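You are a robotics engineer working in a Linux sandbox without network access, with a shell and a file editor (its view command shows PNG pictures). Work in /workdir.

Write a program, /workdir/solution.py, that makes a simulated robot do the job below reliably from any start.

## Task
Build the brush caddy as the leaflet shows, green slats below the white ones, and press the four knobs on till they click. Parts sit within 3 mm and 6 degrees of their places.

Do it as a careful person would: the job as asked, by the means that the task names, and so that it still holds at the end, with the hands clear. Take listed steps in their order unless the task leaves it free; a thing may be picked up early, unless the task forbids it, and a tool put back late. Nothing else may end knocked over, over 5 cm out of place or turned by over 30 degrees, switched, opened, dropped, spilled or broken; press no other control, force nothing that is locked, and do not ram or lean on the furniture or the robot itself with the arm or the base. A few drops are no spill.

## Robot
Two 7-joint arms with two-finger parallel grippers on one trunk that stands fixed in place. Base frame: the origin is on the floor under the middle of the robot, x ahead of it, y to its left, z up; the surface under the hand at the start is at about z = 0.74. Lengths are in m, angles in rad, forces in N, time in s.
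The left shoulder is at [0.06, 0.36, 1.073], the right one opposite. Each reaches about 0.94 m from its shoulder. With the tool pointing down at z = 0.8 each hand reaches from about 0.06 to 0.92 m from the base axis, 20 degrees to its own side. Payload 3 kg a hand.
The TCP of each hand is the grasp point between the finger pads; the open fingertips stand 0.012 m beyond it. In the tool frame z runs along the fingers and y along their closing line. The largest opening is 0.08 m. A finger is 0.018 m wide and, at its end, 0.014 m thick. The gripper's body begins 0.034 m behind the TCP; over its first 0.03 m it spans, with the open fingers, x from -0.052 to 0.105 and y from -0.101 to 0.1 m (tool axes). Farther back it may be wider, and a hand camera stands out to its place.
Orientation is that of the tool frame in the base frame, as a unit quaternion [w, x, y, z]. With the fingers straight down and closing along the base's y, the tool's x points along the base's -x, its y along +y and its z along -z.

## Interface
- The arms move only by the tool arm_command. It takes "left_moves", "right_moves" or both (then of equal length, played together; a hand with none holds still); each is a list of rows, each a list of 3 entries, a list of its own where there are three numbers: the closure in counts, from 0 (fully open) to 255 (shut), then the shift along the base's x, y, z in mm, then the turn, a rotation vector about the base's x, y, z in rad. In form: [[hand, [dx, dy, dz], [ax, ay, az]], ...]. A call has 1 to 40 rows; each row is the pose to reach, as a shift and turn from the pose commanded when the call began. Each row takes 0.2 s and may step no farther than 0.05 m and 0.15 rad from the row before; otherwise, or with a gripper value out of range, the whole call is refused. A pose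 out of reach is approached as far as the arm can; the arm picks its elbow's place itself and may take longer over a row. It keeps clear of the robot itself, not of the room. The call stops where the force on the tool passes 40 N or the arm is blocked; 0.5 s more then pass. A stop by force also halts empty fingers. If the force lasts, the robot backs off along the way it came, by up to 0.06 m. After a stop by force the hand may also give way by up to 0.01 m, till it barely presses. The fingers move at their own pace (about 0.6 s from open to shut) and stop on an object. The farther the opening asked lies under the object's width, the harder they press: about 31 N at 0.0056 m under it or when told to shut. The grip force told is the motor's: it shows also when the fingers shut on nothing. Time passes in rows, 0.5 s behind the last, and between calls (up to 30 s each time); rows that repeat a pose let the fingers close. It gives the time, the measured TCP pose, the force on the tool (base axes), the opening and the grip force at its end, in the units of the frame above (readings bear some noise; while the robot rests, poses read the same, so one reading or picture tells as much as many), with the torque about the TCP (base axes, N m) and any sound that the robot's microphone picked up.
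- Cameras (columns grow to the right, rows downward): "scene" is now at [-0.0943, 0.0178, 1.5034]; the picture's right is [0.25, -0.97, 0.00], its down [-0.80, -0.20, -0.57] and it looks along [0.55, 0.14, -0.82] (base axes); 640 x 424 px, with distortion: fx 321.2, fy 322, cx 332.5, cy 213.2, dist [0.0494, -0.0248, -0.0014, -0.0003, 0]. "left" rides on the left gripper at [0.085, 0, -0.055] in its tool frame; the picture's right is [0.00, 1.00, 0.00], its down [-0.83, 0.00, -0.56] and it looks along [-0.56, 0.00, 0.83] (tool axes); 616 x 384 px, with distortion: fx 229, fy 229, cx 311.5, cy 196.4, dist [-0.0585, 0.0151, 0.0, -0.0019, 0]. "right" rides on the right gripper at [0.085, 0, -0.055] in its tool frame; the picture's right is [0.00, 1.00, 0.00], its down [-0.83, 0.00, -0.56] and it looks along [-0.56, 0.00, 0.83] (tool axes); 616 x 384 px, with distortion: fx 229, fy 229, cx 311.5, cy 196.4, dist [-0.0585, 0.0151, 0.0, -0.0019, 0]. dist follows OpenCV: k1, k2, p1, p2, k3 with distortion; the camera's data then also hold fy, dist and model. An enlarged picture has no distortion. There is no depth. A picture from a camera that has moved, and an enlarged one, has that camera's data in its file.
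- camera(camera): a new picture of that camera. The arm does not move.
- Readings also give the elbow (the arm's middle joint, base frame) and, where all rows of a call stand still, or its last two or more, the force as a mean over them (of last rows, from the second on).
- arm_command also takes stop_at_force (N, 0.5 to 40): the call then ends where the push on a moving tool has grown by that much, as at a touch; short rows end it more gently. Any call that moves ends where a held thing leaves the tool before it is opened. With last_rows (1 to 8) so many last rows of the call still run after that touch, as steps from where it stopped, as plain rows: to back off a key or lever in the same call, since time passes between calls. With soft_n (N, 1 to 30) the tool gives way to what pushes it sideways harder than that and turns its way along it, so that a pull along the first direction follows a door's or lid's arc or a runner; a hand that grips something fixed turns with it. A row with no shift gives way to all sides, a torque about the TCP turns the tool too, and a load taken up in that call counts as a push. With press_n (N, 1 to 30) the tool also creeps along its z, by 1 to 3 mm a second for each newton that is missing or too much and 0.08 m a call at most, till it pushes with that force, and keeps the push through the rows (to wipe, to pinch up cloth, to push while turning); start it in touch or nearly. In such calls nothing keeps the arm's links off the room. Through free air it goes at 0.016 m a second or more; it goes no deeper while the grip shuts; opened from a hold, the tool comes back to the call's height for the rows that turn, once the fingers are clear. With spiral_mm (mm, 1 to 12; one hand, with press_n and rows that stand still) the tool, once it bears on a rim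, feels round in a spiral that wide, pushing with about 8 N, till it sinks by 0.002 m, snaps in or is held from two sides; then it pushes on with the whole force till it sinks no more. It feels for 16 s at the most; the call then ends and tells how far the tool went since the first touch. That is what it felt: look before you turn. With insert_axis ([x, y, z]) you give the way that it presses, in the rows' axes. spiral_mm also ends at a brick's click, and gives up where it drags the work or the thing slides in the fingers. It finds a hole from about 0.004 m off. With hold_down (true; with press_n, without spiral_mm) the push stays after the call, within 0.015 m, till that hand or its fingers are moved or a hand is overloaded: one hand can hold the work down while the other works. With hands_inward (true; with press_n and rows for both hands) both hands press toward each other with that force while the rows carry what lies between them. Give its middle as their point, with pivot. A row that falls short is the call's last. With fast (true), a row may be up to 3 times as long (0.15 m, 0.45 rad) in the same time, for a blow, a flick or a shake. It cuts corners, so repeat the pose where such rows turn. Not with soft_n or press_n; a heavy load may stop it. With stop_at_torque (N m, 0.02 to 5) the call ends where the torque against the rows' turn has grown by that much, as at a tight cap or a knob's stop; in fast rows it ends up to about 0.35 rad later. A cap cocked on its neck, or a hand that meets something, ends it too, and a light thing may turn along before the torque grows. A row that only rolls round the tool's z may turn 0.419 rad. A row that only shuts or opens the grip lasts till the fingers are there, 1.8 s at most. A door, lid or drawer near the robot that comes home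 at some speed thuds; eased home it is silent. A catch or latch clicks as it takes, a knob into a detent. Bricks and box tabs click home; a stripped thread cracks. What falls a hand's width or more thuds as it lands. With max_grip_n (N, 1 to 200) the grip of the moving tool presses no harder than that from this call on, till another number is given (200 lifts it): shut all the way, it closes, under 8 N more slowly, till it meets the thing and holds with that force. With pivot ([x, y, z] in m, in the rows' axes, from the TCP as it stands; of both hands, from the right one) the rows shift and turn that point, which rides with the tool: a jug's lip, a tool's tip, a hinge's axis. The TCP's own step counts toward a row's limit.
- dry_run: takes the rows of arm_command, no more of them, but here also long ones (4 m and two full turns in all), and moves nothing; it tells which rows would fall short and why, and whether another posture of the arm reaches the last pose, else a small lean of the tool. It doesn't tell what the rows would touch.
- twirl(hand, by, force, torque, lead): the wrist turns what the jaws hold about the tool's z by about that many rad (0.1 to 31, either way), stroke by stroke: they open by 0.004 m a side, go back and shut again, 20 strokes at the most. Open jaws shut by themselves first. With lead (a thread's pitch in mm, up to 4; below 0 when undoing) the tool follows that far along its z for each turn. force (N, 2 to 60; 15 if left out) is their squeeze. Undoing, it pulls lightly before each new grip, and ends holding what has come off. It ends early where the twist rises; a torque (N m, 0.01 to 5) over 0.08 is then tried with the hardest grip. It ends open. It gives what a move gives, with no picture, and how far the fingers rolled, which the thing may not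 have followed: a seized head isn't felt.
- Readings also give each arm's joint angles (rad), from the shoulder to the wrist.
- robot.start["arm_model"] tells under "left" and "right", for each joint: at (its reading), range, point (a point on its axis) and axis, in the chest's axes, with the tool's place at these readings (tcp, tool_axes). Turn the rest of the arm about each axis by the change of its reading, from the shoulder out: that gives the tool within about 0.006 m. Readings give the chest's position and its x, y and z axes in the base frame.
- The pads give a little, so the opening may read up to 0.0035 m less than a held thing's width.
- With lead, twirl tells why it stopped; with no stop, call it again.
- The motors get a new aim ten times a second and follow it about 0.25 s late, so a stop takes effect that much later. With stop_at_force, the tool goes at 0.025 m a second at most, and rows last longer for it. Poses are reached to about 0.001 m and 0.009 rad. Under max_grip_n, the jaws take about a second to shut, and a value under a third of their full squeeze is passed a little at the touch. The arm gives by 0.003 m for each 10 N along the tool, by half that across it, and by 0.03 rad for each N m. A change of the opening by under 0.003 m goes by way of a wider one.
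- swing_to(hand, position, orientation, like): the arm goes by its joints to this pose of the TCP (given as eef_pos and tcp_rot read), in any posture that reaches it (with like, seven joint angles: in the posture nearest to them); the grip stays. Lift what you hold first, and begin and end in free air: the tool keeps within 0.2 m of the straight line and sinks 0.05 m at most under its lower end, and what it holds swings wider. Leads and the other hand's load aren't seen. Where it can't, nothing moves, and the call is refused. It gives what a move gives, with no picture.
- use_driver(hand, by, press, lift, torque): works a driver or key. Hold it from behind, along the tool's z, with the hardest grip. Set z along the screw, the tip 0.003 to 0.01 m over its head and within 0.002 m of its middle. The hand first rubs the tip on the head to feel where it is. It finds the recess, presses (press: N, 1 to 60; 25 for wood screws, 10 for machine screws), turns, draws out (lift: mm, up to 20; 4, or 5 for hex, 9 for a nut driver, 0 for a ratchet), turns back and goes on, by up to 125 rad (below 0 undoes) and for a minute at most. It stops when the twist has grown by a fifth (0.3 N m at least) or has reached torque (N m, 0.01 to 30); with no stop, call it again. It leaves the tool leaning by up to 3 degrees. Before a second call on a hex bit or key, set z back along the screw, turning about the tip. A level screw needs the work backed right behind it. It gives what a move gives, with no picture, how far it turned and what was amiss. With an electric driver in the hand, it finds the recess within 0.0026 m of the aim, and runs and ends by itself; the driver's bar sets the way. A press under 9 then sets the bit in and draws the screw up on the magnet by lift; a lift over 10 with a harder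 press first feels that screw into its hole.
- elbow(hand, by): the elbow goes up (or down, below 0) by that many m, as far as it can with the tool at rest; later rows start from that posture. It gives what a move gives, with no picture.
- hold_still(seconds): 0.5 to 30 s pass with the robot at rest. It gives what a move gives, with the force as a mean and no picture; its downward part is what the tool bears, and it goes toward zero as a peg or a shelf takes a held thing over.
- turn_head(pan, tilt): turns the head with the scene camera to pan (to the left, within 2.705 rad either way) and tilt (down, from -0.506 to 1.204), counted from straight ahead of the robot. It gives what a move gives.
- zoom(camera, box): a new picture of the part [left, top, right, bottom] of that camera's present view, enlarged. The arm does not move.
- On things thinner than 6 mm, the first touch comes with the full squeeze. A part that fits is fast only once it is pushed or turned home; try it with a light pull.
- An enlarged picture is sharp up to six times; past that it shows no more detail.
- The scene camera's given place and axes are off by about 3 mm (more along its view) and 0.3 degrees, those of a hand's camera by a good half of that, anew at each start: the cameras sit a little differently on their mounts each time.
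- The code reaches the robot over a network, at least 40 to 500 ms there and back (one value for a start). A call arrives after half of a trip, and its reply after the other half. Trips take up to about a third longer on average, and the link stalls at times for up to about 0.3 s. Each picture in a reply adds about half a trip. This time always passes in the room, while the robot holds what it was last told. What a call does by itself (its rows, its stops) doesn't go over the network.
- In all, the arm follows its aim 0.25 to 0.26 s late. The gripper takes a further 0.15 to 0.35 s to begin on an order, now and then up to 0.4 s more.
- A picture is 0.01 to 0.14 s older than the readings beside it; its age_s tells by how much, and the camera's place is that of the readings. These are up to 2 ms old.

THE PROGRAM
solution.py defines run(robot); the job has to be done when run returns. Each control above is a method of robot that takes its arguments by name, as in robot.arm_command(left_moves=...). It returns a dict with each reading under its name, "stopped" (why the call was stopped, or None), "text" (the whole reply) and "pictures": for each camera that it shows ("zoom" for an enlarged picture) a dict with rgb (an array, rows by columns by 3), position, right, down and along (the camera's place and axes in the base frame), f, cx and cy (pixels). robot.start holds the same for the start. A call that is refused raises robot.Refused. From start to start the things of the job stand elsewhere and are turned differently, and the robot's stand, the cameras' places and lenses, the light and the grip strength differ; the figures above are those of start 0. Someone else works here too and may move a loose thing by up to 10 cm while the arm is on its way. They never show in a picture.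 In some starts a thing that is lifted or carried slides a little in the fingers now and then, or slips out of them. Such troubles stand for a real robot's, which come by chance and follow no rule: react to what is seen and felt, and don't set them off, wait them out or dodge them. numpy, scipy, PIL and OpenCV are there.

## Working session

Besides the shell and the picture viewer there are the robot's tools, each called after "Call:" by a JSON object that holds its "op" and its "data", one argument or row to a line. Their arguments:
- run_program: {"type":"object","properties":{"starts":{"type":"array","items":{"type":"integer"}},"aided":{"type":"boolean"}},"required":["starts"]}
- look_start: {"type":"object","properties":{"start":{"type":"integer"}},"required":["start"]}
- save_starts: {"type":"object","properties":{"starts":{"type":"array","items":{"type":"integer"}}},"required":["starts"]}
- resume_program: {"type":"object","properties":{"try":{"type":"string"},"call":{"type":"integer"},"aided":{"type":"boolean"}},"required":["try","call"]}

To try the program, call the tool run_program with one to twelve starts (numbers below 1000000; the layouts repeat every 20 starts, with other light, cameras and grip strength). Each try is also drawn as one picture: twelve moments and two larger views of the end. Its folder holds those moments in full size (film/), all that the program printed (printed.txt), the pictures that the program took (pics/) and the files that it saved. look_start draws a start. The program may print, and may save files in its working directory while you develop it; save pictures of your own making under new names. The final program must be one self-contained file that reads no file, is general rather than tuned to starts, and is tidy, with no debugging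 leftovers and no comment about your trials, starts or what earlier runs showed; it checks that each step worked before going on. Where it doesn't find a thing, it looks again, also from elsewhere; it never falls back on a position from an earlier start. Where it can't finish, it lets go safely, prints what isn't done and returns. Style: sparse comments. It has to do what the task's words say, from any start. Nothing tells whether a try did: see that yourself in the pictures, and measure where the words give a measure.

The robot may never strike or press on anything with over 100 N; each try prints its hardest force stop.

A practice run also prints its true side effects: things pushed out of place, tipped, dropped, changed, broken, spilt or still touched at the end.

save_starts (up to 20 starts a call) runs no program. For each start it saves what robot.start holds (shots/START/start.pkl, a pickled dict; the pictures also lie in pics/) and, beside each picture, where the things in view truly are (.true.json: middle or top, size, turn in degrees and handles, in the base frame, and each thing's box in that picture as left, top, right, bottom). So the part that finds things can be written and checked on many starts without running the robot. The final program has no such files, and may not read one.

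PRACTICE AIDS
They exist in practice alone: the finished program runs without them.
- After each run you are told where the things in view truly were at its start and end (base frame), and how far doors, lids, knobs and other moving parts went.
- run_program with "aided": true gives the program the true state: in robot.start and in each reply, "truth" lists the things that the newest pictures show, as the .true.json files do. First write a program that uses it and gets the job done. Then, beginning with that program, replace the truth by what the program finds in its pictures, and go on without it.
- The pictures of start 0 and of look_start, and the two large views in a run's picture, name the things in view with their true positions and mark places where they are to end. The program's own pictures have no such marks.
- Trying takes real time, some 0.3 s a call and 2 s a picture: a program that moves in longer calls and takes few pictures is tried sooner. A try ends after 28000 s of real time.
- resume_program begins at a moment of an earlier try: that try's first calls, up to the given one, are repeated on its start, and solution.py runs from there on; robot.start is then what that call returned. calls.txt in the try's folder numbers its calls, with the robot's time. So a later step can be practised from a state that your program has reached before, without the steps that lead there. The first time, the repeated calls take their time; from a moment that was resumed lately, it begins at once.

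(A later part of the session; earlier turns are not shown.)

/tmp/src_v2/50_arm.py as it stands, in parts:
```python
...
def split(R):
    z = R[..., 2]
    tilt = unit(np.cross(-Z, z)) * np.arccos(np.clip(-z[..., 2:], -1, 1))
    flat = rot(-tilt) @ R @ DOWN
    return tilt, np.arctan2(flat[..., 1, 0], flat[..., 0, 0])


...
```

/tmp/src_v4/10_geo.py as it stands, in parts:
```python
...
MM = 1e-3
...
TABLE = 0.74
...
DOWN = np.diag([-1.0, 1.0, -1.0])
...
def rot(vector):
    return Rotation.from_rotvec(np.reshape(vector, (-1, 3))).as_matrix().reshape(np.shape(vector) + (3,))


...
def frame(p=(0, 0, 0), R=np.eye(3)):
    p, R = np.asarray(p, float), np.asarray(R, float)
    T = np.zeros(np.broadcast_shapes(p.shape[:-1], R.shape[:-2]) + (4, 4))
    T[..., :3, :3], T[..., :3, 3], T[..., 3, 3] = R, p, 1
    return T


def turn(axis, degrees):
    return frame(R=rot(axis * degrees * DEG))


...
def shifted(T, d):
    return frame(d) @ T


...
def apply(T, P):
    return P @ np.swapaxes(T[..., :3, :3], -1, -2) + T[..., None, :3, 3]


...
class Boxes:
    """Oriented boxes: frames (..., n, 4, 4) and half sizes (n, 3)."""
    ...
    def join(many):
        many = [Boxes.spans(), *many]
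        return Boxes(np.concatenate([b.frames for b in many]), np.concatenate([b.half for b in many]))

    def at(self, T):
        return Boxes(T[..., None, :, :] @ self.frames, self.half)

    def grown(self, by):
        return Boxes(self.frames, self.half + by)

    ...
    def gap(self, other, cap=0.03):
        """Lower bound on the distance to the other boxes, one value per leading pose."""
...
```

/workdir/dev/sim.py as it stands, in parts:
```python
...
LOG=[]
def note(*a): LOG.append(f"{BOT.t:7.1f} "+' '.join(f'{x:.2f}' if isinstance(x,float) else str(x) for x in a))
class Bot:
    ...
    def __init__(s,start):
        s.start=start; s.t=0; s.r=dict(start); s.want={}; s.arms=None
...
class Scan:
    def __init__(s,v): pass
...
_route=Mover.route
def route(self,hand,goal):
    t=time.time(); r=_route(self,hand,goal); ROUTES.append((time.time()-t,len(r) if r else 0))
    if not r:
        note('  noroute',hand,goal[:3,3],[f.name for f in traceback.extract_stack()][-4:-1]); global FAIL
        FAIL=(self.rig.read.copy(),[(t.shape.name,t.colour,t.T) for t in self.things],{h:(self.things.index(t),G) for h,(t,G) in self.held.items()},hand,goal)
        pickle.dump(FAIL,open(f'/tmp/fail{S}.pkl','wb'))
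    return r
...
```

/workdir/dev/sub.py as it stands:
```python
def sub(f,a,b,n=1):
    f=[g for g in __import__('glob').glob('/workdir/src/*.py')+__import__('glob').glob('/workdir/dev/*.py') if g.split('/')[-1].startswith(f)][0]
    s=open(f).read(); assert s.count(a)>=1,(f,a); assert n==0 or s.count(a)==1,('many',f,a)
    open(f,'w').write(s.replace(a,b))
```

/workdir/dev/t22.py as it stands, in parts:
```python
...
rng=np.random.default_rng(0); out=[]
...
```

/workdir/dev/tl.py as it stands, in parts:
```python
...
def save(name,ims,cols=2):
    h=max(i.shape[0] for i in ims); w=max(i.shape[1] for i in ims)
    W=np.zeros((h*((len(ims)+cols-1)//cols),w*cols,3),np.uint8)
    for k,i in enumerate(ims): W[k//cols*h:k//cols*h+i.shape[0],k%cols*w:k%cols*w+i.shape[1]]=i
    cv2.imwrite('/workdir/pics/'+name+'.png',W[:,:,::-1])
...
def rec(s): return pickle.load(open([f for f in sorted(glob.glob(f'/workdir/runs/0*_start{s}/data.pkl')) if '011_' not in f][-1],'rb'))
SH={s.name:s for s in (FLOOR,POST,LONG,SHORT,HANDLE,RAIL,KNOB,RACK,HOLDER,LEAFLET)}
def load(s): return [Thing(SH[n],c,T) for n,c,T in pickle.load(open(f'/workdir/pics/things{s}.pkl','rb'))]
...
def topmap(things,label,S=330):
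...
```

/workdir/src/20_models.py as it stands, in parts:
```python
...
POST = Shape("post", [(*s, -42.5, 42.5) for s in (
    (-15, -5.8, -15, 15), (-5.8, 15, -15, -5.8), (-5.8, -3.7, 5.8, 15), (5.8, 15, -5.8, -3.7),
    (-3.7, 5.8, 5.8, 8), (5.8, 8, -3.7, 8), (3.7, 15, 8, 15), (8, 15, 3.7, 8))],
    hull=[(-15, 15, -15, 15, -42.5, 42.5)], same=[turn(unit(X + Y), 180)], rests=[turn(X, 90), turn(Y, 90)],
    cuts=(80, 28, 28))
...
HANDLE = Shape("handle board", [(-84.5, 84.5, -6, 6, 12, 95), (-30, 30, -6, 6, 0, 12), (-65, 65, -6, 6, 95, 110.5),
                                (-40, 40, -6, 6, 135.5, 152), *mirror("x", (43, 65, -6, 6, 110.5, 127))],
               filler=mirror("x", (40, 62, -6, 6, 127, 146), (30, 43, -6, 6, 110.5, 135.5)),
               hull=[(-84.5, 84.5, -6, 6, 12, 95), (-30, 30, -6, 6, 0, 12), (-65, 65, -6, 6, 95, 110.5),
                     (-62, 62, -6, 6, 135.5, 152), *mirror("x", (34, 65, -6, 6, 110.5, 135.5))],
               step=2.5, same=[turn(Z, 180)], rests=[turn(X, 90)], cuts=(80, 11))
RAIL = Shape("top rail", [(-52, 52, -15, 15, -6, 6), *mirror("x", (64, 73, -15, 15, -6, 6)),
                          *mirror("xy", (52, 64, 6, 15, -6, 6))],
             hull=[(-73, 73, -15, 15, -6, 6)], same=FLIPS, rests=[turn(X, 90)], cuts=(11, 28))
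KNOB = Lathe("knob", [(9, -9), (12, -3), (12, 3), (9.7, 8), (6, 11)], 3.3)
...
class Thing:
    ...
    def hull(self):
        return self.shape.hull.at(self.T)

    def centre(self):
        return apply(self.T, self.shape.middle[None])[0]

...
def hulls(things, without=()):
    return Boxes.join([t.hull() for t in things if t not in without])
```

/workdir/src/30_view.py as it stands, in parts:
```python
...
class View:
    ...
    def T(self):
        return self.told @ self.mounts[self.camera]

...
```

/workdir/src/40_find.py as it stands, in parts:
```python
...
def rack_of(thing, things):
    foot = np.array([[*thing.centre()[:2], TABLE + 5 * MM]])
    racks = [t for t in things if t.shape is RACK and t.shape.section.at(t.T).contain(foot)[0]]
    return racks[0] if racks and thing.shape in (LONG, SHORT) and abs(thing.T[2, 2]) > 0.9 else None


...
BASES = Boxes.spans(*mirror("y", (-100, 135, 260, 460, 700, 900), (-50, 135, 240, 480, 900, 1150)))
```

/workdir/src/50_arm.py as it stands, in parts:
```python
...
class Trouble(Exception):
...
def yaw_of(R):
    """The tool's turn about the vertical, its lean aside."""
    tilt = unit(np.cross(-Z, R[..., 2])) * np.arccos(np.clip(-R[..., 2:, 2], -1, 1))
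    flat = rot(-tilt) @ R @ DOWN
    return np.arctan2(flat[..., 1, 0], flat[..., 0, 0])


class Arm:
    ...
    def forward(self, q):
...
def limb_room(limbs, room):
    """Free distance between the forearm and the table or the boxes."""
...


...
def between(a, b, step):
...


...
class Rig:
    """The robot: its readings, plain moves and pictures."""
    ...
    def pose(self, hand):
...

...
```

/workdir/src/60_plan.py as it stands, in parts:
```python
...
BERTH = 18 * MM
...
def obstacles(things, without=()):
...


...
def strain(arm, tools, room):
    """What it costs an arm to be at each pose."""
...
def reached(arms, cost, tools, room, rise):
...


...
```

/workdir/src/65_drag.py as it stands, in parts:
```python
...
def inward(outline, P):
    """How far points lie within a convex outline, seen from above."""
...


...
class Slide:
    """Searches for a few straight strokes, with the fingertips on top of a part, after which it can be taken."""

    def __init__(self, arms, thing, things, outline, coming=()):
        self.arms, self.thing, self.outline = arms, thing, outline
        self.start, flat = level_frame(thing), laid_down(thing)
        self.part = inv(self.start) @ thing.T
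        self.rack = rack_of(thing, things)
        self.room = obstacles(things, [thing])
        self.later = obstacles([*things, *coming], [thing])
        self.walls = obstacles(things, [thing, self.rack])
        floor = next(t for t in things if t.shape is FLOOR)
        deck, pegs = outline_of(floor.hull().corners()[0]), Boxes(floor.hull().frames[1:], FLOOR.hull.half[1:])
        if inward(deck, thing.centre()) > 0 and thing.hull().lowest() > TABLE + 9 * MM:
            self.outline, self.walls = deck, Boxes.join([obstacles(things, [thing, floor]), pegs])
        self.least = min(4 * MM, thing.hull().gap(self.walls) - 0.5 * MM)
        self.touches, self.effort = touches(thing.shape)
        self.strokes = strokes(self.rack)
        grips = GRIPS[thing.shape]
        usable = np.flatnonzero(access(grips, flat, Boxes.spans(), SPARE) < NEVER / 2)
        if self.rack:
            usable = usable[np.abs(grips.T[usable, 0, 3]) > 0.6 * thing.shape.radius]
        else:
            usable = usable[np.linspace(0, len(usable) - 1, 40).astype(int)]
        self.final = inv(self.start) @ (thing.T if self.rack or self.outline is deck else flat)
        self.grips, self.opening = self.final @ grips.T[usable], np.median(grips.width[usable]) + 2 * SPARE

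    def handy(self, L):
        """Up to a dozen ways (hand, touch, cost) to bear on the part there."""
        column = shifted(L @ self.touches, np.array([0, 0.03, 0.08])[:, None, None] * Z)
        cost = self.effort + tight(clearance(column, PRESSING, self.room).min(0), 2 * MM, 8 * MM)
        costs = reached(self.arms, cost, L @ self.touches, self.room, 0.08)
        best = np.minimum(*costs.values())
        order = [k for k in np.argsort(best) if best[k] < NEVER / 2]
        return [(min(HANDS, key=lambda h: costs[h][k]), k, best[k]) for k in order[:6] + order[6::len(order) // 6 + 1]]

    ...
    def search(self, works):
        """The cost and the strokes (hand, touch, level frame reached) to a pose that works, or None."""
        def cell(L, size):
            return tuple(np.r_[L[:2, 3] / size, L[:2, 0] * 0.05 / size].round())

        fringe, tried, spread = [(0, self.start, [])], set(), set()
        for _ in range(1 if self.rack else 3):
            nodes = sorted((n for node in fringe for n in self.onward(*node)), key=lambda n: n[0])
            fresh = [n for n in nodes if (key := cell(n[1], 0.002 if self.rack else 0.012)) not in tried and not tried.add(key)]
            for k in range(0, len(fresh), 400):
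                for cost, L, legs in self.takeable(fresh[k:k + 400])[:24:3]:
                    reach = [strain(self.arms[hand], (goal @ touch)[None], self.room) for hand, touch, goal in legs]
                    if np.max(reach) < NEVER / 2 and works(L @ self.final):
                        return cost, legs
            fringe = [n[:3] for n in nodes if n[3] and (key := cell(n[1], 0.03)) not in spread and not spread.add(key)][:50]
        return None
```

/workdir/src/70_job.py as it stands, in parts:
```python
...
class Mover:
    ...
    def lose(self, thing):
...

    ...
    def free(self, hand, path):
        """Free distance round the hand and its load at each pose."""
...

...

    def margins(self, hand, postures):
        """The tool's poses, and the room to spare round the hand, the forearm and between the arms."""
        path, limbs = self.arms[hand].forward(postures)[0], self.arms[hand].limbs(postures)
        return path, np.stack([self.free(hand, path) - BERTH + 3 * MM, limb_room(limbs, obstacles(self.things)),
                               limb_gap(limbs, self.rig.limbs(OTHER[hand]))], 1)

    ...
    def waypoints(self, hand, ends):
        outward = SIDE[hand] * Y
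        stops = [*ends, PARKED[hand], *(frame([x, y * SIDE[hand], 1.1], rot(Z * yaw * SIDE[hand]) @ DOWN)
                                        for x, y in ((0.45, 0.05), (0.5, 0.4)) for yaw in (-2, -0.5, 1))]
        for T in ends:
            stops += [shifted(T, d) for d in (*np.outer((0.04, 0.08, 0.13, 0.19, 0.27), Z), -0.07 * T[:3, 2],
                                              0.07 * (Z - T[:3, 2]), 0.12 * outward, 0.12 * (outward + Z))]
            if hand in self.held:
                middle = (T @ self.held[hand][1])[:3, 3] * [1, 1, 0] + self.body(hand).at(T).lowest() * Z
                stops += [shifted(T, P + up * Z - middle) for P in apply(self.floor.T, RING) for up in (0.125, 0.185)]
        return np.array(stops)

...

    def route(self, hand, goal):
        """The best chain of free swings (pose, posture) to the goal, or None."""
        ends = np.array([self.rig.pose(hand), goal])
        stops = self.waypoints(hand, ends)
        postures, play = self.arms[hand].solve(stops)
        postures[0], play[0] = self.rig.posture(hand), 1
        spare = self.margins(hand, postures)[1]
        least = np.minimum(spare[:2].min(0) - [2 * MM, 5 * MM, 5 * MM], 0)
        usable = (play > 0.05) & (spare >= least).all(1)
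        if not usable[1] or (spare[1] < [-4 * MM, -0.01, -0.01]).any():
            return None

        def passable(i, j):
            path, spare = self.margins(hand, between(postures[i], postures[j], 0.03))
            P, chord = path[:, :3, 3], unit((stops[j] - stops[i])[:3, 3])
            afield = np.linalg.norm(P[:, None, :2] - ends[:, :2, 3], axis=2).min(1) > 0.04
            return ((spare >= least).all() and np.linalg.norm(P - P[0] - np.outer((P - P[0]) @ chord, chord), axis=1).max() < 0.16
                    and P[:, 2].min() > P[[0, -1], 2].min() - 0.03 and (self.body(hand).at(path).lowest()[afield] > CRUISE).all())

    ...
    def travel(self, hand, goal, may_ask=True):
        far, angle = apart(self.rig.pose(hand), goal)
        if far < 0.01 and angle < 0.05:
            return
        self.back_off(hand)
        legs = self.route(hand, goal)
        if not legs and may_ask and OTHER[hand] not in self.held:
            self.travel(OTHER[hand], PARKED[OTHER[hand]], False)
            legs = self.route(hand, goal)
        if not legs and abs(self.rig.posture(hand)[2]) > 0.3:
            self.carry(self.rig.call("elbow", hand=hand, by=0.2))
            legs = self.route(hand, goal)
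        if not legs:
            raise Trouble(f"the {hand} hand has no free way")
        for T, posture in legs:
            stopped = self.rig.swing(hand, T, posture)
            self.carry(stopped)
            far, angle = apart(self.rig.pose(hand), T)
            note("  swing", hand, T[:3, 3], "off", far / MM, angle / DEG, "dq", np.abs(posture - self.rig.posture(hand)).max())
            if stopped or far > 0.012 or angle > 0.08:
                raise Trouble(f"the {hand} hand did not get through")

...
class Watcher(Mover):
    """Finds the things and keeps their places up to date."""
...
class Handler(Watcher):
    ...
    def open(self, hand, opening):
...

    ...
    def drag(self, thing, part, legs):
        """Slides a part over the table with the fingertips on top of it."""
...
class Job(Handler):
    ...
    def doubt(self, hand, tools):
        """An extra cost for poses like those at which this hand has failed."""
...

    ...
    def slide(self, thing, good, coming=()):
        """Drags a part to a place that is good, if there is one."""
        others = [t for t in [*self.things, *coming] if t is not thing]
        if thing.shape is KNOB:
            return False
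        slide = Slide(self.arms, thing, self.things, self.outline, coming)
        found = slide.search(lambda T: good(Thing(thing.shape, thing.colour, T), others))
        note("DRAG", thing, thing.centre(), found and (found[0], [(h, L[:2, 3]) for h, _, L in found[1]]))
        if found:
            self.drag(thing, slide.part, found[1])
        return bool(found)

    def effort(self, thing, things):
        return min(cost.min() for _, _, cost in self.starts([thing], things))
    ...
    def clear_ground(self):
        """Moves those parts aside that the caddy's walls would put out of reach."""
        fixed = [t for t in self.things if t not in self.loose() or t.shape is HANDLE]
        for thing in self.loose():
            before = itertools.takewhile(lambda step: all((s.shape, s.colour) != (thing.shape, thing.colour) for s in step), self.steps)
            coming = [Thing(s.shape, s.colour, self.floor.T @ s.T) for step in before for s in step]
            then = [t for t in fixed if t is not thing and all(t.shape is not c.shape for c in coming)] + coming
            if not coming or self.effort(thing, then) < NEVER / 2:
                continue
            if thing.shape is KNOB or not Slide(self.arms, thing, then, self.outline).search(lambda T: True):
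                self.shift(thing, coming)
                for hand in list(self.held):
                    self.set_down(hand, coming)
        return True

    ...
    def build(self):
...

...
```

```bash
cd /workdir && cat > /tmp/e.py <<'E'
exec(open('/workdir/dev/sub.py').read())
sub('70','''0.12 * outward, 0.12 * (outward + Z))]
''','''0.12 * outward, 0.12 * (outward + Z), 0.08 * (Z - outward), 0.1 * (X + Z))]
            stops += [frame(T[:3, 3] + up * Z, rot(Z * yaw_of(T[:3, :3])) @ DOWN) for up in (0.08, 0.19)]
''')
sub('70','''    def margins(self, hand, postures):
        """The tool's poses, and the room to spare round the hand, the forearm and between the arms."""
        path, limbs = self.arms[hand].forward(postures)[0], self.arms[hand].limbs(postures)
        return path, np.stack([self.free(hand, path) - BERTH + 3 * MM, limb_room(limbs, obstacles(self.things)),
''','''    def margins(self, hand, postures, bases):
        """The tool's poses, and the room to spare round the hand, the forearm and between the arms."""
        path, limbs = self.arms[hand].forward(postures)[0], self.arms[hand].limbs(postures)
        return path, np.stack([self.free(hand, path) - BERTH + 3 * MM, limb_room(limbs, Boxes.join([hulls(self.things), bases])),
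''')
sub('70','def route(self, hand, goal):','def route(self, hand, goal, bases=BASES):')
sub('70','spare = self.margins(hand, postures)[1]','spare = self.margins(hand, postures, bases)[1]')
sub('70','between(postures[i], postures[j], 0.03))\n','between(postures[i], postures[j], 0.03), bases)\n')
sub('70','''            legs = self.route(hand, goal)
        if not legs:
''','''            legs = self.route(hand, goal)
        legs = legs or self.route(hand, goal, BASES.grown(-0.05))  # the arm itself keeps clear of these
        if not legs:
''')
sub('65','''reach = [strain(self.arms[hand], (goal @ touch)[None], self.room) for hand, touch, goal in legs]''',
'''reach = [strain(self.arms[hand], shifted(goal @ touch, np.outer((0, 0.1), Z)), self.room) for hand, touch, goal in legs]''')
sub('65','''def __init__(self, arms, thing, things, outline, coming=()):
        self.arms, self.thing, self.outline = arms, thing, outline''','''def __init__(self, arms, doubt, thing, things, outline, coming=()):
        self.arms, self.doubt, self.thing, self.outline = arms, doubt, thing, outline''')
sub('65','''        costs = reached(self.arms, cost, L @ self.touches, self.room, 0.08)
''','''        costs = {h: c + 2 * self.doubt(h, L @ self.touches) for h, c in reached(self.arms, cost, L @ self.touches, self.room, 0.1).items()}
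''')
sub('70','Slide(self.arms, thing, self.things, self.outline, coming)','Slide(self.arms, self.doubt, thing, self.things, self.outline, coming)')
sub('70','Slide(self.arms, thing, then, self.outline)','Slide(self.arms, self.doubt, thing, then, self.outline)')
sub('70','''        if found:
            self.drag(thing, slide.part, found[1])
''','''        if found:
            hand, touch, _ = found[1][0]
            self.attempt = hand, slide.start @ touch
            self.drag(thing, slide.part, found[1])
''')
E
python3 /tmp/e.py; sed -i 's/^def route(self,hand,goal):/def route(self,hand,goal,*more):/; s/r=_route(self,hand,goal);/r=_route(self,hand,goal,*more);/' dev/sim.py; export OMP_NUM_THREADS=1; (python3 dev/sim.py 45 65 85 60 61 62 63 64 66 67 68 > /tmp/s1.txt & python3 dev/sim.py 49 69 70 71 72 73 74 75 76 77 78 79 > /tmp/s2.txt; wait); cat /tmp/s1.txt /tmp/s2.txt | cut -c1-150
```

```text
45 DONE t=1277 cpu=40 routes 108 max 0.5s legs 1.7 none 0 trouble 0 meet 6 drag 4 down 0 oor 0
65 DONE t=1282 cpu=38 routes 108 max 0.4s legs 1.7 none 0 trouble 0 meet 6 drag 4 down 0 oor 0
85 DONE t=1270 cpu=39 routes 108 max 0.5s legs 1.7 none 0 trouble 0 meet 6 drag 4 down 0 oor 0
60 DONE t=1242 cpu=43 routes 111 max 0.2s legs 1.6 none 0 trouble 0 meet 7 drag 3 down 0 oor 0
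61 DONE t=1135 cpu=38 routes 100 max 0.2s legs 1.6 none 0 trouble 0 meet 5 drag 0 down 0 oor 0
62 DONE t=1115 cpu=34 routes 96 max 0.2s legs 1.6 none 0 trouble 0 meet 5 drag 0 down 0 oor 0
63 DONE t=1146 cpu=45 routes 99 max 0.1s legs 1.6 none 0 trouble 0 meet 5 drag 1 down 0 oor 0
64 DONE t=1161 cpu=40 routes 102 max 0.2s legs 1.6 none 0 trouble 0 meet 6 drag 1 down 0 oor 0
66 DONE t=1115 cpu=31 routes 99 max 0.2s legs 1.6 none 0 trouble 0 meet 5 drag 0 down 0 oor 0
67 DONE t=1138 cpu=40 routes 103 max 0.2s legs 1.6 none 0 trouble 0 meet 5 drag 0 down 1 oor 0
68 DONE t=1144 cpu=42 routes 100 max 0.2s legs 1.6 none 0 trouble 0 meet 6 drag 0 down 0 oor 0
49 DONE t=1217 cpu=36 routes 111 max 0.7s legs 1.6 none 0 trouble 0 meet 6 drag 1 down 1 oor 0
69 DONE t=1222 cpu=35 routes 111 max 0.4s legs 1.6 none 0 trouble 0 meet 6 drag 1 down 1 oor 0
70 DONE t=1119 cpu=33 routes 97 max 0.2s legs 1.6 none 0 trouble 0 meet 5 drag 1 down 0 oor 0
71 DONE t=1157 cpu=33 routes 103 max 0.2s legs 1.6 none 0 trouble 0 meet 5 drag 1 down 0 oor 0
72 DONE t=1213 cpu=43 routes 105 max 0.3s legs 1.6 none 0 trouble 0 meet 6 drag 2 down 0 oor 0
73 DONE t=1083 cpu=35 routes 97 max 0.2s legs 1.6 none 0 trouble 0 meet 4 drag 1 down 0 oor 0
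74 DONE t=1068 cpu=32 routes 95 max 0.2s legs 1.6 none 0 trouble 0 meet 4 drag 0 down 0 oor 0
75 DONE t=1187 cpu=37 routes 103 max 0.2s legs 1.6 none 0 trouble 0 meet 5 drag 1 down 0 oor 0
76 DONE t=1212 cpu=41 routes 101 max 0.2s legs 1.7 none 0 trouble 0 meet 6 drag 1 down 0 oor 0
77 DONE t=1144 cpu=43 routes 101 max 0.2s legs 1.6 none 0 trouble 0 meet 6 drag 1 down 0 oor 0
78 DONE t=1190 cpu=43 routes 106 max 0.2s legs 1.6 none 0 trouble 0 meet 7 drag 0 down 0 oor 0
79 DONE t=1181 cpu=38 routes 104 max 0.5s legs 1.6 none 0 trouble 0 meet 5 drag 3 down 0 oor 0
```

```bash
cd /workdir && cat > dev/sim2.py <<'E'
# dry run with parts dropped or moved at random: python3 dev/sim2.py N..
import sys; ARGS=sys.argv[1:]
exec(open('/workdir/dev/sim.py').read().split("if __name__")[0])
def land(job,thing,P,far,tumble):
    room=obstacles(job.things,[thing])
    for _ in range(400):
        sh=thing.shape
        if not tumble: R=turn(Z,rng.normal(0,15))@frame(R=thing.T[:3,:3]); z=thing.T[2,3]
        elif sh is KNOB:
            tilt=rng.choice([0,27,90,115,141,180]); R=turn(Z,rng.uniform(0,360))@turn(Y,tilt); z=TABLE-apply(R,KNOB.rings)[:,2].min()
        else:
            R=turn(Z,rng.uniform(0,360))@sh.rests[{POST:rng.integers(0,3),RAIL:0}.get(sh,1)][0]; z=TABLE+R[2,3]; R=frame(R=R[:3,:3])
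        a=rng.uniform(0,7); d=far*rng.random()**.7
        T=shifted(R,[P[0]+d*np.cos(a),P[1]+d*np.sin(a),z]); T=shifted(T,-(R[:3,:3]@sh.middle)*[1,1,0])
        if sh.hull.at(T).gap(room)>0 and inward(job.outline,T[:3,3])>-0.03: return T
        far+=0.0005
def search(self,views,doubtful):
    for t in self.lost:
        if t not in self.things: t.T=t.true; self.things.append(t); note('  found',t,t.centre(),t.T[2,:3])
Watcher.search=search
_swing=Rig.swing; _spot=Watcher.spot
def swing(self,hand,T,posture,*a):
    if hand in job.held and not hasattr(job.held[hand][0],'seen'):
        t=job.held[hand][0]; t.seen=1
        if rng.random()<(0.5 if t.shape is KNOB else 0.2):
            t.true=land(job,t,t.centre()+rng.random()**2*(T-self.pose(hand))[:3,3],0.06,True); note('INJECT',t); return 'the held thing left the tool'
    return _swing(self,hand,T,posture,*a)
Rig.swing=swing
def spot(self,hand,thing,*a):
    if not a and not hasattr(thing,'moved') and not rack_of(thing,self.things) and thing.shape is not HANDLE:
        thing.moved=1
        if rng.random()<0.1:
            thing.true=land(self,thing,thing.centre(),0.1,False); note('INJECT move',thing); self.lose(thing); raise Trouble('moved')
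    return _spot(self,hand,thing,*a)
Watcher.spot=spot
for arg in ARGS:
    S=int(arg)%20+40; rng=np.random.default_rng(int(arg)); LOG.clear(); ROUTES=[]; BOT=Bot(rec(S)['start']); t0=time.time()
    def identify(views,wanted,known): return [] if known else load(S)
    job=Job(BOT); BOT.arms=job.arms
    try: job.build(); end='DONE'
    except Trouble as e: end='GAVE UP '+str(e)
    except Exception: end=traceback.format_exc()
    open(f'/tmp/sim{arg}.txt','w').write('\n'.join(LOG)); n=lambda w:sum(w in l for l in LOG)
    pickle.dump([(t.shape.name,t.colour,t.T) for t in job.things],open(f'/tmp/end{arg}.pkl','wb'))
    print(arg,end,f"t={BOT.t:.0f} cpu={time.time()-t0:.0f} inject {n('INJECT')} trouble {n('TROUBLE')} meet {n('meeting')} drag {n('DRAG')} down {n('SET DOWN')} shove {n('SHOVE')} oor {n('OUT OF')}",flush=True)
E
export OMP_NUM_THREADS=1; (timeout 560 python3 dev/sim2.py 100 101 102 103 104 105 106 107 > /tmp/s1.txt & timeout 560 python3 dev/sim2.py 110 111 112 113 114 115 116 117 > /tmp/s2.txt; wait); cat /tmp/s1.txt /tmp/s2.txt | cut -c1-150
```

```text
100 GAVE UP there was no good place to put the knob down t=2126 cpu=60 inject 4 trouble 11 meet 9 drag 3 down 0 shove 0 oor 0
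101 DONE t=1453 cpu=44 inject 5 trouble 5 meet 6 drag 0 down 0 shove 0 oor 0
102 DONE t=1626 cpu=48 inject 8 trouble 8 meet 7 drag 0 down 0 shove 0 oor 0
103 DONE t=1485 cpu=57 inject 5 trouble 5 meet 7 drag 1 down 0 shove 0 oor 0
104 DONE t=1838 cpu=66 inject 9 trouble 9 meet 13 drag 1 down 0 shove 0 oor 0
105 DONE t=1962 cpu=69 inject 10 trouble 10 meet 9 drag 4 down 0 shove 0 oor 0
106 DONE t=1590 cpu=64 inject 6 trouble 6 meet 9 drag 0 down 0 shove 0 oor 0
107 DONE t=1746 cpu=79 inject 7 trouble 7 meet 10 drag 0 down 1 shove 0 oor 0
110 DONE t=1611 cpu=47 inject 6 trouble 6 meet 8 drag 1 down 0 shove 0 oor 0
111 DONE t=1461 cpu=36 inject 5 trouble 5 meet 6 drag 1 down 0 shove 0 oor 0
112 DONE t=1624 cpu=58 inject 4 trouble 4 meet 10 drag 3 down 0 shove 0 oor 0
113 DONE t=2019 cpu=62 inject 11 trouble 11 meet 9 drag 2 down 0 shove 1 oor 0
114 DONE t=1599 cpu=52 inject 7 trouble 7 meet 7 drag 0 down 0 shove 0 oor 0
115 DONE t=1347 cpu=40 inject 2 trouble 2 meet 7 drag 1 down 0 shove 0 oor 0
116 DONE t=1684 cpu=60 inject 7 trouble 7 meet 10 drag 1 down 0 shove 0 oor 0
117 DONE t=1689 cpu=68 inject 8 trouble 8 meet 10 drag 1 down 0 shove 0 oor 0
```

```bash
cd /workdir && grep -E "knob|ON|SHIFT|SHOVE" /tmp/sim100.txt | grep -v spot | tail -32 | head -20| cut -c1-170; export OMP_NUM_THREADS=1; (timeout 560 python3 dev/sim2.py 108 109 120 121 122 123 124 125 126 > /tmp/s1.txt & timeout 560 python3 dev/sim2.py 118 119 130 131 132 133 134 135 136 > /tmp/s2.txt; wait); cat /tmp/s1.txt /tmp/s2.txt | cut -c1-150
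```

```text
 1391.6 TROUBLE the knob slipped out of the left hand 
 1432.6   found knob [ 0.26 -0.08  0.75] [-1.  0.  0.]
 1455.7 PLAN knob [0.56 0.03 0.75] 15.87 ['r19', 'l471']
 1477.8  ON (np.float64(12.2), ['r0', 'l490'], array([ 92., -58., 118.]))
 1505.2  ON (np.float64(1.3), ['l0'], array([ 92., -58., 118.]))
 1528.4 SHIFT knob [ 0.26 -0.08  0.75] 3.00
 1548.4  ON None
 1556.2 TROUBLE there was no good place to put the knob down 
 1595.4   found knob [ 0.26 -0.08  0.75] [-1.  0.  0.]
 1618.5 SHIFT knob [ 0.26 -0.08  0.75] 3.00
 1642.5  ON None
 1650.3 TROUBLE there was no good place to put the knob down 
 1691.9   found knob [ 0.26 -0.08  0.75] [-1.  0.  0.]
 1714.8 SHIFT knob [ 0.26 -0.08  0.75] 3.00
 1738.8  ON None
 1746.6 TROUBLE there was no good place to put the knob down 
 1785.5   found knob [ 0.26 -0.08  0.75] [-1.  0.  0.]
 1808.6 SHIFT knob [ 0.26 -0.08  0.75] 3.00
 1832.6  ON None
 1840.4 TROUBLE there was no good place to put the knob down 
108 GAVE UP there is no way to take a knob t=2113 cpu=101 inject 10 trouble 17 meet 11 drag 0 down 0 shove 0 oor 0
109 DONE t=1458 cpu=47 inject 3 trouble 3 meet 8 drag 1 down 1 shove 0 oor 0
120 DONE t=1553 cpu=55 inject 3 trouble 3 meet 9 drag 3 down 0 shove 0 oor 0
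121 DONE t=1660 cpu=57 inject 7 trouble 7 meet 9 drag 0 down 0 shove 0 oor 0
122 DONE t=1445 cpu=49 inject 6 trouble 6 meet 7 drag 0 down 0 shove 0 oor 0
123 DONE t=1837 cpu=88 inject 8 trouble 8 meet 12 drag 1 down 0 shove 0 oor 0
124 DONE t=1549 cpu=53 inject 7 trouble 7 meet 10 drag 0 down 0 shove 0 oor 0
125 GAVE UP there is no way to take a knob t=1885 cpu=66 inject 7 trouble 13 meet 9 drag 5 down 0 shove 0 oor 0
118 DONE t=1600 cpu=64 inject 5 trouble 5 meet 10 drag 0 down 0 shove 0 oor 0
119 DONE t=1884 cpu=58 inject 9 trouble 9 meet 9 drag 5 down 0 shove 1 oor 0
130 DONE t=1640 cpu=49 inject 7 trouble 7 meet 9 drag 1 down 0 shove 0 oor 0
131 DONE t=1289 cpu=40 inject 1 trouble 1 meet 6 drag 2 down 0 shove 0 oor 0
132 DONE t=1662 cpu=53 inject 6 trouble 6 meet 10 drag 2 down 0 shove 0 oor 0
133 GAVE UP the work does not get on t=2715 cpu=86 inject 7 trouble 7 meet 9 drag 1 down 20 shove 0 oor 0
134 DONE t=1756 cpu=52 inject 8 trouble 8 meet 10 drag 0 down 0 shove 0 oor 0
135 DONE t=1881 cpu=53 inject 9 trouble 9 meet 8 drag 2 down 0 shove 1 oor 0
136 DONE t=1893 cpu=69 inject 10 trouble 10 meet 11 drag 1 down 0 shove 0 oor 0
```

```bash
cd /workdir && for s in 108 125 133; do grep -E "found|ON|SHIFT|SHOVE|PLAN|SET" /tmp/sim$s.txt | grep -E "knob|None" | tail -$((s==133?60:12)) | head -7| cut -c1-130; echo; done; cat > /tmp/q.py <<'E'
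exec(open('/workdir/dev/tl.py').read())
ims=[topmap([Thing(SH[n],c,T) for n,c,T in pickle.load(open(f'/tmp/end{s}.pkl','rb'))],str(s),520) for s in (100,108,125,133)]
save('show',ims,2)
E
python3 /tmp/q.py
```

```text
 1602.8 PLAN knob [ 0.28 -0.19  0.75] 4.98 ['l161']
 1659.5   found knob [ 0.35 -0.19  0.75] [-1.  0.  0.]
 1677.2 PLAN knob [ 0.65 -0.15  0.75] 15.71 ['r21', 'l471']
 1748.3 PLAN knob [ 0.35 -0.19  0.75] 16.54 ['l21', 'r159']
 1814.0 PLAN knob [ 0.32 -0.17  0.75] 16.02 ['r21', 'l471']
 1886.8 SHIFT knob [0.37 0.06 0.75] 1000000.00
 1925.8 SHIFT knob [0.37 0.06 0.75] 1000000.00

 1462.3 PLAN knob [ 0.27 -0.26  0.75] 8.28 ['r214']
 1522.5   found knob [ 0.24 -0.22  0.75] [-0.45  0.    0.89]
 1536.5 PLAN knob [ 0.24 -0.22  0.75] 3.46 ['r4']
 1580.1 PLAN knob [ 0.28 -0.32  0.75] 8.12 ['r136']
 1619.3 PLAN knob [ 0.25 -0.4   0.75] 13.46 ['l214']
 1683.7   found knob [ 0.22 -0.43  0.75] [-1.  0.  0.]
 1693.1 SHIFT knob [ 0.22 -0.43  0.75] 1000000.00

 1643.6 SHIFT knob [0.46 0.   0.75] 3.23
 1662.9  ON None
 1662.9 SET DOWN knob [0.53 0.01 0.75]
 1695.2 SHIFT knob [0.53 0.01 0.75] 3.24
 1717.8  ON None
 1717.8 SET DOWN knob [0.53 0.01 0.75]
 1748.9 SHIFT knob [0.53 0.01 0.75] 3.24
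```

View /workdir/pics/show.png

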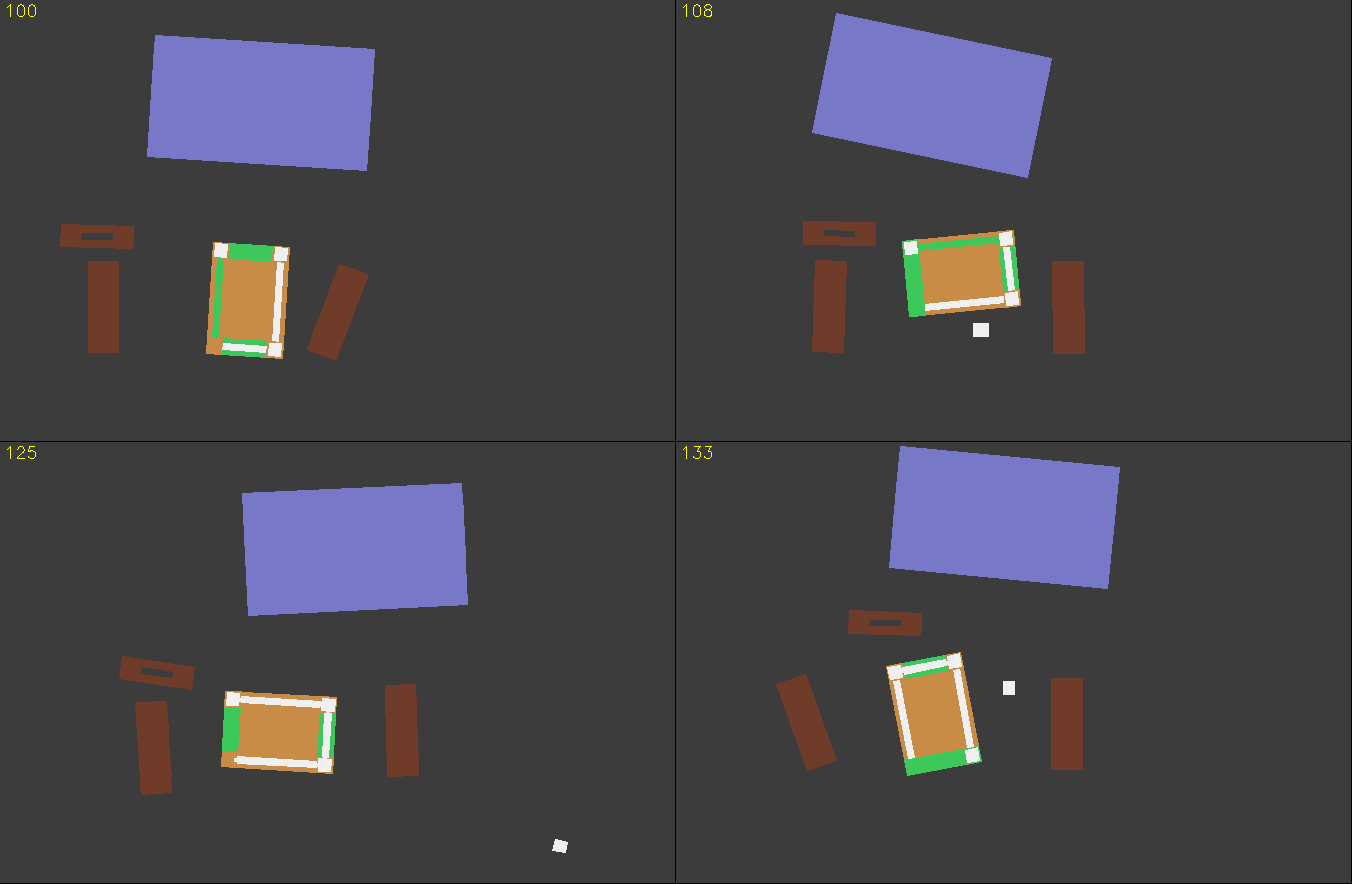

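```bash
cd /workdir; ls; wc -l src/* dev/x_drop.py dev/hooks.py dev/build.py; cat dev/x_drop.py; cat dev/build.py; cat dev/hooks.py
```

```text
dev
mont.py
pics
runs
shots
solution.py
src
start0
   159 src/10_geo.py
   183 src/20_models.py
   236 src/30_view.py
   150 src/40_find.py
   153 src/45_hunt.py
   207 src/50_arm.py
   242 src/60_plan.py
   135 src/65_drag.py
   867 src/70_job.py
    25 dev/x_drop.py
    46 dev/hooks.py
     7 dev/build.py
  2410 total
# practice only: lets go of parts in mid-swing to exercise the recovery
_plain, _plan, _dice = Rig.swing, {}, []
_ODDS = lambda thing: 0.4 if thing.shape is KNOB else 0.2
def _dropping(self, hand, T, posture):
    job = _J[0]
    if not _dice:
        _dice.append(np.random.default_rng(int(abs(self.robot.start["pictures"]["left"]["position"][0]) * 1e6) + int(self.robot.start["pictures"]["left"]["rgb"].sum())))
    if hand in job.held and not any(getattr(_J, "x", [])):
        thing, rng = job.held[hand][0], _dice[0]
        if id(thing) not in _plan:
            _plan[id(thing)] = [thing, rng.integers(0, 3) if rng.random() < _ODDS(thing) and not hasattr(thing, "again") and len(job.caddy()) not in _plan else -1]
        _plan[id(thing)][1] -= 1
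        if _plan[id(thing)][1] == -1:
            _plan[len(job.caddy())] = 1
            q = self.posture(hand); n = int((0.8 + 1.6 * np.abs(posture - q).max()) / 0.2) + 1
            u = np.arange(1, n + 1) / n; u = (3 * u ** 2 - 2 * u ** 3)[:, None]
            path, start = self.arms[hand].forward(q + u * (posture - q))[0], self.pose(hand)
            cut = rng.integers(0, n - 1); path = path[:cut + 4]
            rows = [[255 if k < cut else counts(self.width(hand) + 0.012), ((P - start)[:3, 3] / MM).tolist(), rotvec(P[:3, :3] @ start[:3, :3].T).tolist()] for k, P in enumerate(path)]
            self.call("arm_command", **{f"{hand}_moves": rows}, fast=True)
            self.jaws(hand, 0)
            note("INJECT", thing, (self.pose(hand) @ job.held[hand][1])[:3, 3], "hazard", job.hazard(self.pose(hand)[:3, 3]), cut, n)
            return "the held thing left the tool"
    return _plain(self, hand, T, posture)
Rig.swing = _dropping
import sys,glob,re
src=''.join(open(f).read() for f in sorted(glob.glob('/workdir/src/*.py')))
if sys.argv[1:]==['final']:
    src=''.join(l for l in src.splitlines(True) if not l.lstrip().startswith(('note(','DEBUG')))
else:
    src+='\n\n'+open('/workdir/dev/hooks.py').read()+''.join('\n\n'+open(f).read() for f in sys.argv[1:])
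open('/workdir/solution.py','w').write(src); compile(src,'solution.py','exec'); print(len(src.splitlines()),'lines')
import pickle, time, traceback
np.set_printoptions(precision=2, suppress=True, linewidth=200, legacy="1.25")
_J = []
_N = dict(calls=0, pics=0)
def note(*a):
    f = lambda x: f"{x:.2f}" if isinstance(x, float) else str(x)
    with open('log.txt', 'a') as o:
        o.write(f"{_J[0].rig.read['clock']:7.1f} c{_N['calls']} p{_N['pics']} " + ' '.join(map(f, a)) + '\n')
def delta(A, B):
    D = inv(A) @ B
    return f"d{(D[:3, 3] / MM).round(1)} r{(rotvec(D[:3, :3]) / DEG).round(1)}"
def state(job):
    idx = lambda t: job.things.index(t) if t in job.things else None
    return dict(things=[(t.shape.name, t.colour, t.T.copy()) for t in job.things], mounts=dict(job.rig.mounts), bias=dict(job.rig.bias),
                closure=dict(job.rig.closure), slots=[idx(s.thing) for st in job.steps for s in st], calls=_N['calls'],
                held={h: (idx(t), G) for h, (t, G) in job.held.items()},
                read={k: v for k, v in job.rig.read.items() if k not in ('pictures', 'truth')})
class _Spy:
    def __init__(s, robot):
        s.r, s.start, s.Refused = robot, robot.start, robot.Refused
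    def __getattr__(s, k):
        def call(**kw):
            r = getattr(s.r, k)(**kw)
            _N['calls'] += 1
            if k == 'zoom':
                _N['pics'] += 1
                p = dict(r['pictures']['zoom']); p['rgb'] = cv2.imencode('.jpg', p['rgb'], [1, 95])[1]
                with open('shots.pkl', 'ab') as o:
                    pickle.dump(dict(state(_J[0]), pic=p, hand=kw['camera'], n=_N['pics']), o)
            elif r.get('stopped') or r.get('heard'):
                note('   >', k, {a: b for a, b in kw.items() if 'moves' not in a}, (r.get('stopped') or '')[11:75], '|', r.get('heard'), [r.get(h + '_wrist_force') for h in HANDS if h + '_moves' in kw])
            with open('replies.txt', 'a') as o:
                o.write(f"#{_N['calls']} {k} {({a: (len(b) if 'moves' in a else b) for a, b in kw.items()})}\n{r['text']}\n")
            return r
        return call
_init = Job.__init__
def _spied(self, robot):
    _J[:] = [self]
    _init(self, _Spy(robot))
Job.__init__ = _spied
_run = run
def run(robot):
    try:
        _run(robot)
    except Exception:
        note("CRASH", traceback.format_exc()); print("CRASH", traceback.format_exc()[-300:])
```

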